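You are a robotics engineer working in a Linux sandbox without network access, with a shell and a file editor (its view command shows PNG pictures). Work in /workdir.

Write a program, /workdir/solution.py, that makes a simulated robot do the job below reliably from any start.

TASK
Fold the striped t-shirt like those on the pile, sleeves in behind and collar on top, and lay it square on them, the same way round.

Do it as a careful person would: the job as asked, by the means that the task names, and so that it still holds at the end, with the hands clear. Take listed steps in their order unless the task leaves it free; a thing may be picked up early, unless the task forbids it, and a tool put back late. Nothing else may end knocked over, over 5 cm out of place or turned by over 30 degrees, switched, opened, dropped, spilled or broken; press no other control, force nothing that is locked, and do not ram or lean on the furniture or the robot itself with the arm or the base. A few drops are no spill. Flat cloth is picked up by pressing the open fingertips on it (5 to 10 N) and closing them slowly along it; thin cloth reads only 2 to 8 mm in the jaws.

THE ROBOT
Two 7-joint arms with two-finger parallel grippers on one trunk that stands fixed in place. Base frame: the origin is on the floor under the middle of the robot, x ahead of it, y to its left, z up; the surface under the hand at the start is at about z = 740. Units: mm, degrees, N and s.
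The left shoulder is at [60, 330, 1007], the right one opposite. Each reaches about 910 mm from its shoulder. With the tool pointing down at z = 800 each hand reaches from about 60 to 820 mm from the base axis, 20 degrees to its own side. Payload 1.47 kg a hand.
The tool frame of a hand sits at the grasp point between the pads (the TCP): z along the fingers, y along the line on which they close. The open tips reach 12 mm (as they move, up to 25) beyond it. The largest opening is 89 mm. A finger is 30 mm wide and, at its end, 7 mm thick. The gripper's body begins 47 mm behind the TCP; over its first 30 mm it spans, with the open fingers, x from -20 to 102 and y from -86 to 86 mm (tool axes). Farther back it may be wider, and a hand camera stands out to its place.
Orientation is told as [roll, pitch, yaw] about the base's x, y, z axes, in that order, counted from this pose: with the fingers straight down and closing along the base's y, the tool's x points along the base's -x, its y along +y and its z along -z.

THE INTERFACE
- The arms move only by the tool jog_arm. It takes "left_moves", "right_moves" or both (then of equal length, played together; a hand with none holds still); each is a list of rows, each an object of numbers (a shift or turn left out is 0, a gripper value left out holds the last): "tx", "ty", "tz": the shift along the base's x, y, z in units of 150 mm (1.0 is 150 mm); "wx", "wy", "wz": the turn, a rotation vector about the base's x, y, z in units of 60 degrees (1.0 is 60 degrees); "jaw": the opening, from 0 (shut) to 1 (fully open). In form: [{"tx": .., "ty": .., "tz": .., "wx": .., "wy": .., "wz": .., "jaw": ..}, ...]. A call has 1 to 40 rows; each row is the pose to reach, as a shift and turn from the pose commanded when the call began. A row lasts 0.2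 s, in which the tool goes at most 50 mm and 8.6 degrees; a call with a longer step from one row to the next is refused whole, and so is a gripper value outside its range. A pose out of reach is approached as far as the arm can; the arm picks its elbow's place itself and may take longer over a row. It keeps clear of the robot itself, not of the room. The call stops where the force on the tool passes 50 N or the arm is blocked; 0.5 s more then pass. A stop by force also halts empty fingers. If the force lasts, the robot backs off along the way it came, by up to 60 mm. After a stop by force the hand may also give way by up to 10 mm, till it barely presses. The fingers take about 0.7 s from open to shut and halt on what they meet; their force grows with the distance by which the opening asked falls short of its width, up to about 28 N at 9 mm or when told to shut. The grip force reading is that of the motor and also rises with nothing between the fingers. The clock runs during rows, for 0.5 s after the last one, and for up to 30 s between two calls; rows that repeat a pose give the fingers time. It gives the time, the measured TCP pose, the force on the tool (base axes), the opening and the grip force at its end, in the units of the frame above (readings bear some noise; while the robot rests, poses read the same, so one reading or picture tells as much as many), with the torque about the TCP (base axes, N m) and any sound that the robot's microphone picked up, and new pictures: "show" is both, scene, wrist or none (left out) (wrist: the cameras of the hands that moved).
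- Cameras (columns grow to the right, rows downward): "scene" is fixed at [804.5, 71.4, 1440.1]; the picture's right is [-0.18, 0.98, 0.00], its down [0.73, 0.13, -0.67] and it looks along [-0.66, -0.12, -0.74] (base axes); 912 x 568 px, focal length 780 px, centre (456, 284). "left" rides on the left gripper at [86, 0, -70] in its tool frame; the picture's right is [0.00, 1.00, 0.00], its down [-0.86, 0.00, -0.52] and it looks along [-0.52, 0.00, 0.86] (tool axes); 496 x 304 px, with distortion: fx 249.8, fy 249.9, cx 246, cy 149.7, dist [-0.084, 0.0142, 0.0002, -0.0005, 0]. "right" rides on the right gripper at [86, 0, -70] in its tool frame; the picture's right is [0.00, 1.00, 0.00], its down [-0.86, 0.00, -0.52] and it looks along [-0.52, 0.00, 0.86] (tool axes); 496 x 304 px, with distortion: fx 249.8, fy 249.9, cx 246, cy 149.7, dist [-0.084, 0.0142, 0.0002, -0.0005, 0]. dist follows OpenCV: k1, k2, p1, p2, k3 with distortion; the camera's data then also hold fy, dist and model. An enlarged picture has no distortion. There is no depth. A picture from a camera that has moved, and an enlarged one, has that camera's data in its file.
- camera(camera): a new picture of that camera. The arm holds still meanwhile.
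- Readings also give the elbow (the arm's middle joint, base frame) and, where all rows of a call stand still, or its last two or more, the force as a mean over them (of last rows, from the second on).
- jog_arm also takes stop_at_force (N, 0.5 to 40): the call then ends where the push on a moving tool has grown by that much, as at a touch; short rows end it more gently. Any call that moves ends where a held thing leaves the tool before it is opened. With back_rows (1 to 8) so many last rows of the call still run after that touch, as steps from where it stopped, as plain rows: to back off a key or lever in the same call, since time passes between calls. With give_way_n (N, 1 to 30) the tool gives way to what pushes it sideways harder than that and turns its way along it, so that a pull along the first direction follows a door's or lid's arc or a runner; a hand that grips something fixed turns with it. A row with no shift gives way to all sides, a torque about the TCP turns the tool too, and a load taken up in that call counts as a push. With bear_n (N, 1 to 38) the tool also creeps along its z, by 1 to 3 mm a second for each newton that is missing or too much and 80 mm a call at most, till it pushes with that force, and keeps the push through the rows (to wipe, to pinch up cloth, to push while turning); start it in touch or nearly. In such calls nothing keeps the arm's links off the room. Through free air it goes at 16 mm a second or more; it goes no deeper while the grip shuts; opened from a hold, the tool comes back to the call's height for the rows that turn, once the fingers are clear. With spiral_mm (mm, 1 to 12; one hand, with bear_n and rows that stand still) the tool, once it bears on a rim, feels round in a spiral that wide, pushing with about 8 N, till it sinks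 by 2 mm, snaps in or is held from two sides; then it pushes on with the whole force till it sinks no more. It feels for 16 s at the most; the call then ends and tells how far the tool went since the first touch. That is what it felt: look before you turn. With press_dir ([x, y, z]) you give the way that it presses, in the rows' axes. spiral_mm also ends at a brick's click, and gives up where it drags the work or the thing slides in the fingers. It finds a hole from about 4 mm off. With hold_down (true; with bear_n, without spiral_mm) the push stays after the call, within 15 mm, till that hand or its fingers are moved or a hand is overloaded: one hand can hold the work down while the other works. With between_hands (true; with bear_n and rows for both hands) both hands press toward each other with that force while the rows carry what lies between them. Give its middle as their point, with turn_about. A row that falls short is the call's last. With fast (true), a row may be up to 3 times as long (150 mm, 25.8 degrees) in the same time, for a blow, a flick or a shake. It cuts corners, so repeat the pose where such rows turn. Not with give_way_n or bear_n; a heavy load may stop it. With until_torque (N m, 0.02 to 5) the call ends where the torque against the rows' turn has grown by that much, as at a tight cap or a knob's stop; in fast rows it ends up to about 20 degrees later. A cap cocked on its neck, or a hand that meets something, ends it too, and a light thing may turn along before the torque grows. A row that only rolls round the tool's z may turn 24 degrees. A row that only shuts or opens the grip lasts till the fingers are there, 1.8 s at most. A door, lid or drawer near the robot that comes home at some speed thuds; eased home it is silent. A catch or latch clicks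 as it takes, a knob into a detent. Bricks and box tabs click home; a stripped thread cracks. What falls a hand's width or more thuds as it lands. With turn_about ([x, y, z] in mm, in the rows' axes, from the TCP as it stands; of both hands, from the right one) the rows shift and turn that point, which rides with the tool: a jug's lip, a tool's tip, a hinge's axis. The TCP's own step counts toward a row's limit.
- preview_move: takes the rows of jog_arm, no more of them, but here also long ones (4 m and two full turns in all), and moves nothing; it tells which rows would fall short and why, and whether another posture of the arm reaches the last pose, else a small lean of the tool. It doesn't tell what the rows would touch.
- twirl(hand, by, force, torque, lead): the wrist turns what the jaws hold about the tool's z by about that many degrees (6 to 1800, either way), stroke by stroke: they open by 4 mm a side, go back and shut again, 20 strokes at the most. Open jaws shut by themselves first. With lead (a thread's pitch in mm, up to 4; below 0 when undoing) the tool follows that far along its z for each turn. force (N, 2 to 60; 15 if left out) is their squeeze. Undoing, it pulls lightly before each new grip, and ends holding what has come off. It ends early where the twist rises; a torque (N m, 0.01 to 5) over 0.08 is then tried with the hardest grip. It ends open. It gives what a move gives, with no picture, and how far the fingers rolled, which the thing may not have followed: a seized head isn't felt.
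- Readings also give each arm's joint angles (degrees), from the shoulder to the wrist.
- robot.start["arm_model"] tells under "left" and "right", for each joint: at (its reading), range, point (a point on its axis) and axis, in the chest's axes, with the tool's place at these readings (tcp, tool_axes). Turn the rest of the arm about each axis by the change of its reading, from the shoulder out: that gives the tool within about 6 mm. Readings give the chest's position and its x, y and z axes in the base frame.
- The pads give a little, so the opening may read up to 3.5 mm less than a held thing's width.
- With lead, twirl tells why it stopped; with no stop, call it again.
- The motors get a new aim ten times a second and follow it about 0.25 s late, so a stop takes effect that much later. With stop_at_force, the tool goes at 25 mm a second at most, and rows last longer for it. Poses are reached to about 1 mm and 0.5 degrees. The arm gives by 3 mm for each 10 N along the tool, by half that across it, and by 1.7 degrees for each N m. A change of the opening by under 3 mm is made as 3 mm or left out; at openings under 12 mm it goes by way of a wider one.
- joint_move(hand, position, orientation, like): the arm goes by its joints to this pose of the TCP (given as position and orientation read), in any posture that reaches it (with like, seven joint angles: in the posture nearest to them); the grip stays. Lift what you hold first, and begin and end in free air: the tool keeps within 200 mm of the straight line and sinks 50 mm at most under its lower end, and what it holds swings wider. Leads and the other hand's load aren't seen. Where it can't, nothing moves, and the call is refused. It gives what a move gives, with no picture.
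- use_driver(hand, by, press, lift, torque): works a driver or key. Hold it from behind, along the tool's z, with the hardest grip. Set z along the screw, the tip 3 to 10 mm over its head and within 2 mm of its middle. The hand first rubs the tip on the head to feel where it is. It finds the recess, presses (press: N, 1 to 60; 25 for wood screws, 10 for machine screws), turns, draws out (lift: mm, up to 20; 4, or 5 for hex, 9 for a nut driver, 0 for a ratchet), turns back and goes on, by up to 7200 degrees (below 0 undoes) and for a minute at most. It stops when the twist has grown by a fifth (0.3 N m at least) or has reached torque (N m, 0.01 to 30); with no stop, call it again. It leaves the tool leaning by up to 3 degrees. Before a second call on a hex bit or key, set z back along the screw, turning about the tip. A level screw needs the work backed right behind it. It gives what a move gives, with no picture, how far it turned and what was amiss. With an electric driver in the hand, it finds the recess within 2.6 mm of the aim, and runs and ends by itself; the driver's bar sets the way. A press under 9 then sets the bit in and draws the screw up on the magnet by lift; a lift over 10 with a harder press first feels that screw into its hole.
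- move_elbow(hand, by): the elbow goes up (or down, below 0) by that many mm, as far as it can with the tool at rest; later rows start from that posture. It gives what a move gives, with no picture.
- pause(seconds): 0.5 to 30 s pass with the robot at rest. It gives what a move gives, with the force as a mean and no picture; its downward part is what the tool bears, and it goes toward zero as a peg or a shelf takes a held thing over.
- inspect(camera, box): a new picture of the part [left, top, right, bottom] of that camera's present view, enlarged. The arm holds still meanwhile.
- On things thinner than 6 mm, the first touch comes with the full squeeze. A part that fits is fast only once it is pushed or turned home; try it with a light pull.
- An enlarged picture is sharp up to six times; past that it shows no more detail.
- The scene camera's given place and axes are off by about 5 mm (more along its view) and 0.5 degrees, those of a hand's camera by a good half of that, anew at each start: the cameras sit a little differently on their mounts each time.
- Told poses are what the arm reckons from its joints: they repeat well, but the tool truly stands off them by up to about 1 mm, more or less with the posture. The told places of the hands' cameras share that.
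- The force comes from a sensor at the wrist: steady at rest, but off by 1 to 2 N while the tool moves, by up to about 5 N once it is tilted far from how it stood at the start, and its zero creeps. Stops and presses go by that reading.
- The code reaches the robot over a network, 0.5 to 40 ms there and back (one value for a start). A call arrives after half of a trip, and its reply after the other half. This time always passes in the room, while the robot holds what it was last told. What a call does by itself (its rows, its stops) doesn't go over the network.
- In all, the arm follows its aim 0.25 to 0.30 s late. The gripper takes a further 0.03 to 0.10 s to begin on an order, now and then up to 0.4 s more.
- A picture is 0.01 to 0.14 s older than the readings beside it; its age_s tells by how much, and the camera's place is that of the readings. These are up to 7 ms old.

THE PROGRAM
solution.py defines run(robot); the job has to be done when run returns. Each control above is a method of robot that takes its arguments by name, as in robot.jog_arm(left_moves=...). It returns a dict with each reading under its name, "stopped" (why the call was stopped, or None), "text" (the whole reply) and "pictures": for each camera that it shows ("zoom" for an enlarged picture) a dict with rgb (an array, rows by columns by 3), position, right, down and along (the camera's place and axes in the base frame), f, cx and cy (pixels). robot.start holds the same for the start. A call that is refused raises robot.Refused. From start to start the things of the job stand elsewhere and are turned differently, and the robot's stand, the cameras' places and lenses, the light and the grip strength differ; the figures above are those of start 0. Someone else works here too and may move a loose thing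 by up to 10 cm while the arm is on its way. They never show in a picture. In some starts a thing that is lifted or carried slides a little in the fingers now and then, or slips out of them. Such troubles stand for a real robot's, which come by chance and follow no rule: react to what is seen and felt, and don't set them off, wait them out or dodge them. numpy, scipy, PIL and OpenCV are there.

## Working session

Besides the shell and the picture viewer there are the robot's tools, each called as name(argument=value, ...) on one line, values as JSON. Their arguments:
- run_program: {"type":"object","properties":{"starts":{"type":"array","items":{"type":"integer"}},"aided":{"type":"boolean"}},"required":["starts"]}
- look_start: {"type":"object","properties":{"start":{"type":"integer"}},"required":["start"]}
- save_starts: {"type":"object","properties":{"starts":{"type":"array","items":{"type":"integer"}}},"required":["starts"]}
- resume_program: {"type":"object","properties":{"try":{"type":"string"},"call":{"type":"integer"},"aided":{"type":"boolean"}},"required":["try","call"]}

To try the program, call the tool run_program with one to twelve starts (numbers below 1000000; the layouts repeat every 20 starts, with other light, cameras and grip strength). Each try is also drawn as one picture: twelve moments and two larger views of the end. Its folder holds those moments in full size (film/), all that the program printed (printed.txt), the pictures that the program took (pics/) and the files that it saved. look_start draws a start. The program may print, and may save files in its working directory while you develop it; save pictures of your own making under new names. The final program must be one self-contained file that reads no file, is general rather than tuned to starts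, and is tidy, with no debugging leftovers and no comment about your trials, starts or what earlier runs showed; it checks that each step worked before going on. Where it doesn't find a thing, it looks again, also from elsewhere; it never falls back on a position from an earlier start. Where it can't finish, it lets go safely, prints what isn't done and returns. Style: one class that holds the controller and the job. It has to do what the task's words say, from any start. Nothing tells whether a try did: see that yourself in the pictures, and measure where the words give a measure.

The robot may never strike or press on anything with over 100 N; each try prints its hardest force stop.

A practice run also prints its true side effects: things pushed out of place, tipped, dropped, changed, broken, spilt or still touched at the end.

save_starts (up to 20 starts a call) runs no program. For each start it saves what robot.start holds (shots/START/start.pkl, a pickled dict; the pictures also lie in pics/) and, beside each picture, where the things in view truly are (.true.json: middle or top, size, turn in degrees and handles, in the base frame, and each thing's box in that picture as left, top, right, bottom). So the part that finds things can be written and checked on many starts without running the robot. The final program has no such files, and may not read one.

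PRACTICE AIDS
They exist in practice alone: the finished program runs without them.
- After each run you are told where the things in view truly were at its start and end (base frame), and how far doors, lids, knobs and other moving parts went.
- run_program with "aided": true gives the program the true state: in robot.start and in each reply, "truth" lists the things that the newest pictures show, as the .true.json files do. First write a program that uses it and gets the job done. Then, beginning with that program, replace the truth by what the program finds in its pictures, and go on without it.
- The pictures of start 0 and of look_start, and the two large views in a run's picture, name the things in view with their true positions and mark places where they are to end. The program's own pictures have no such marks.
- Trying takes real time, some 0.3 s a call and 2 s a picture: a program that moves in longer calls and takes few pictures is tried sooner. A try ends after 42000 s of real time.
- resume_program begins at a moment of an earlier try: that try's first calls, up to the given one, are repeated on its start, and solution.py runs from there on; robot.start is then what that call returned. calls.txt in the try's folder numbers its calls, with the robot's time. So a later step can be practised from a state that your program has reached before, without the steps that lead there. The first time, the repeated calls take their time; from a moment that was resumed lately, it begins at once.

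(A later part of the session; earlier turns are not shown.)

View /workdir/dev/view.png

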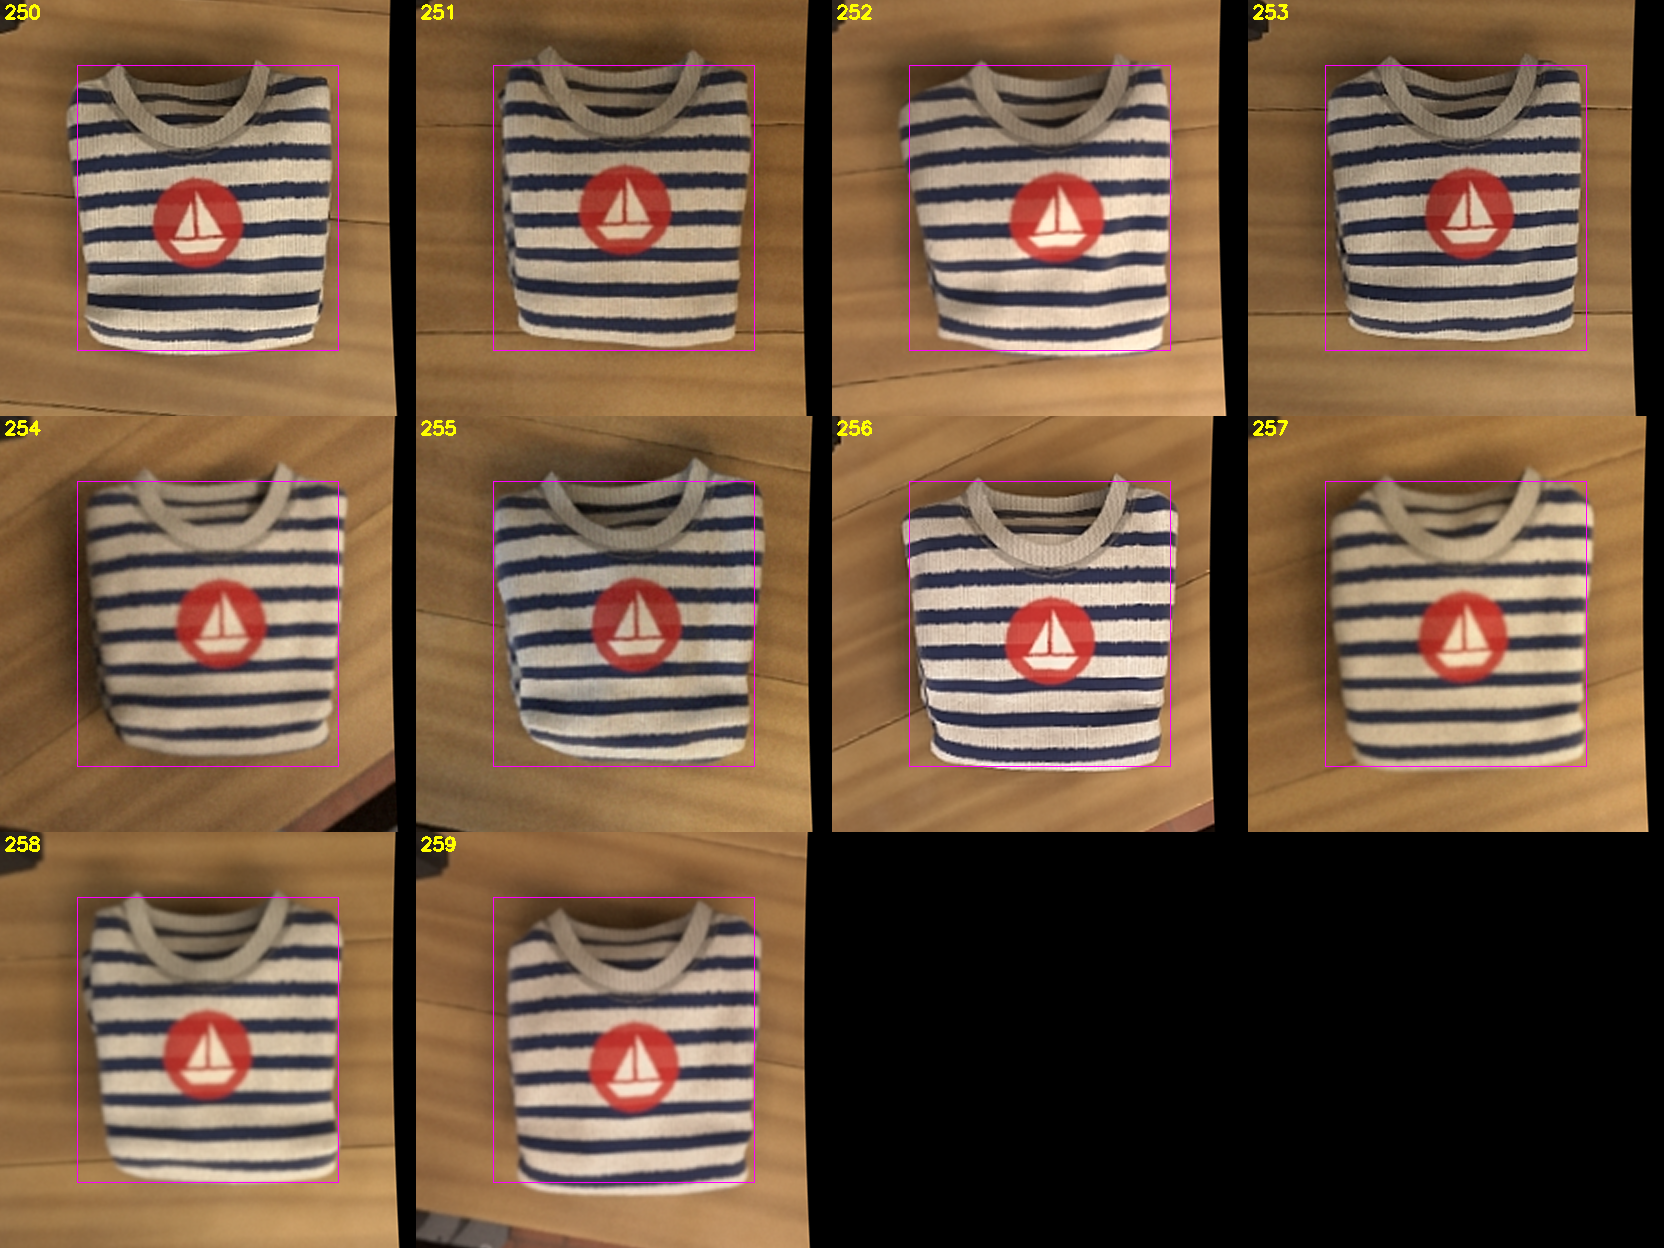

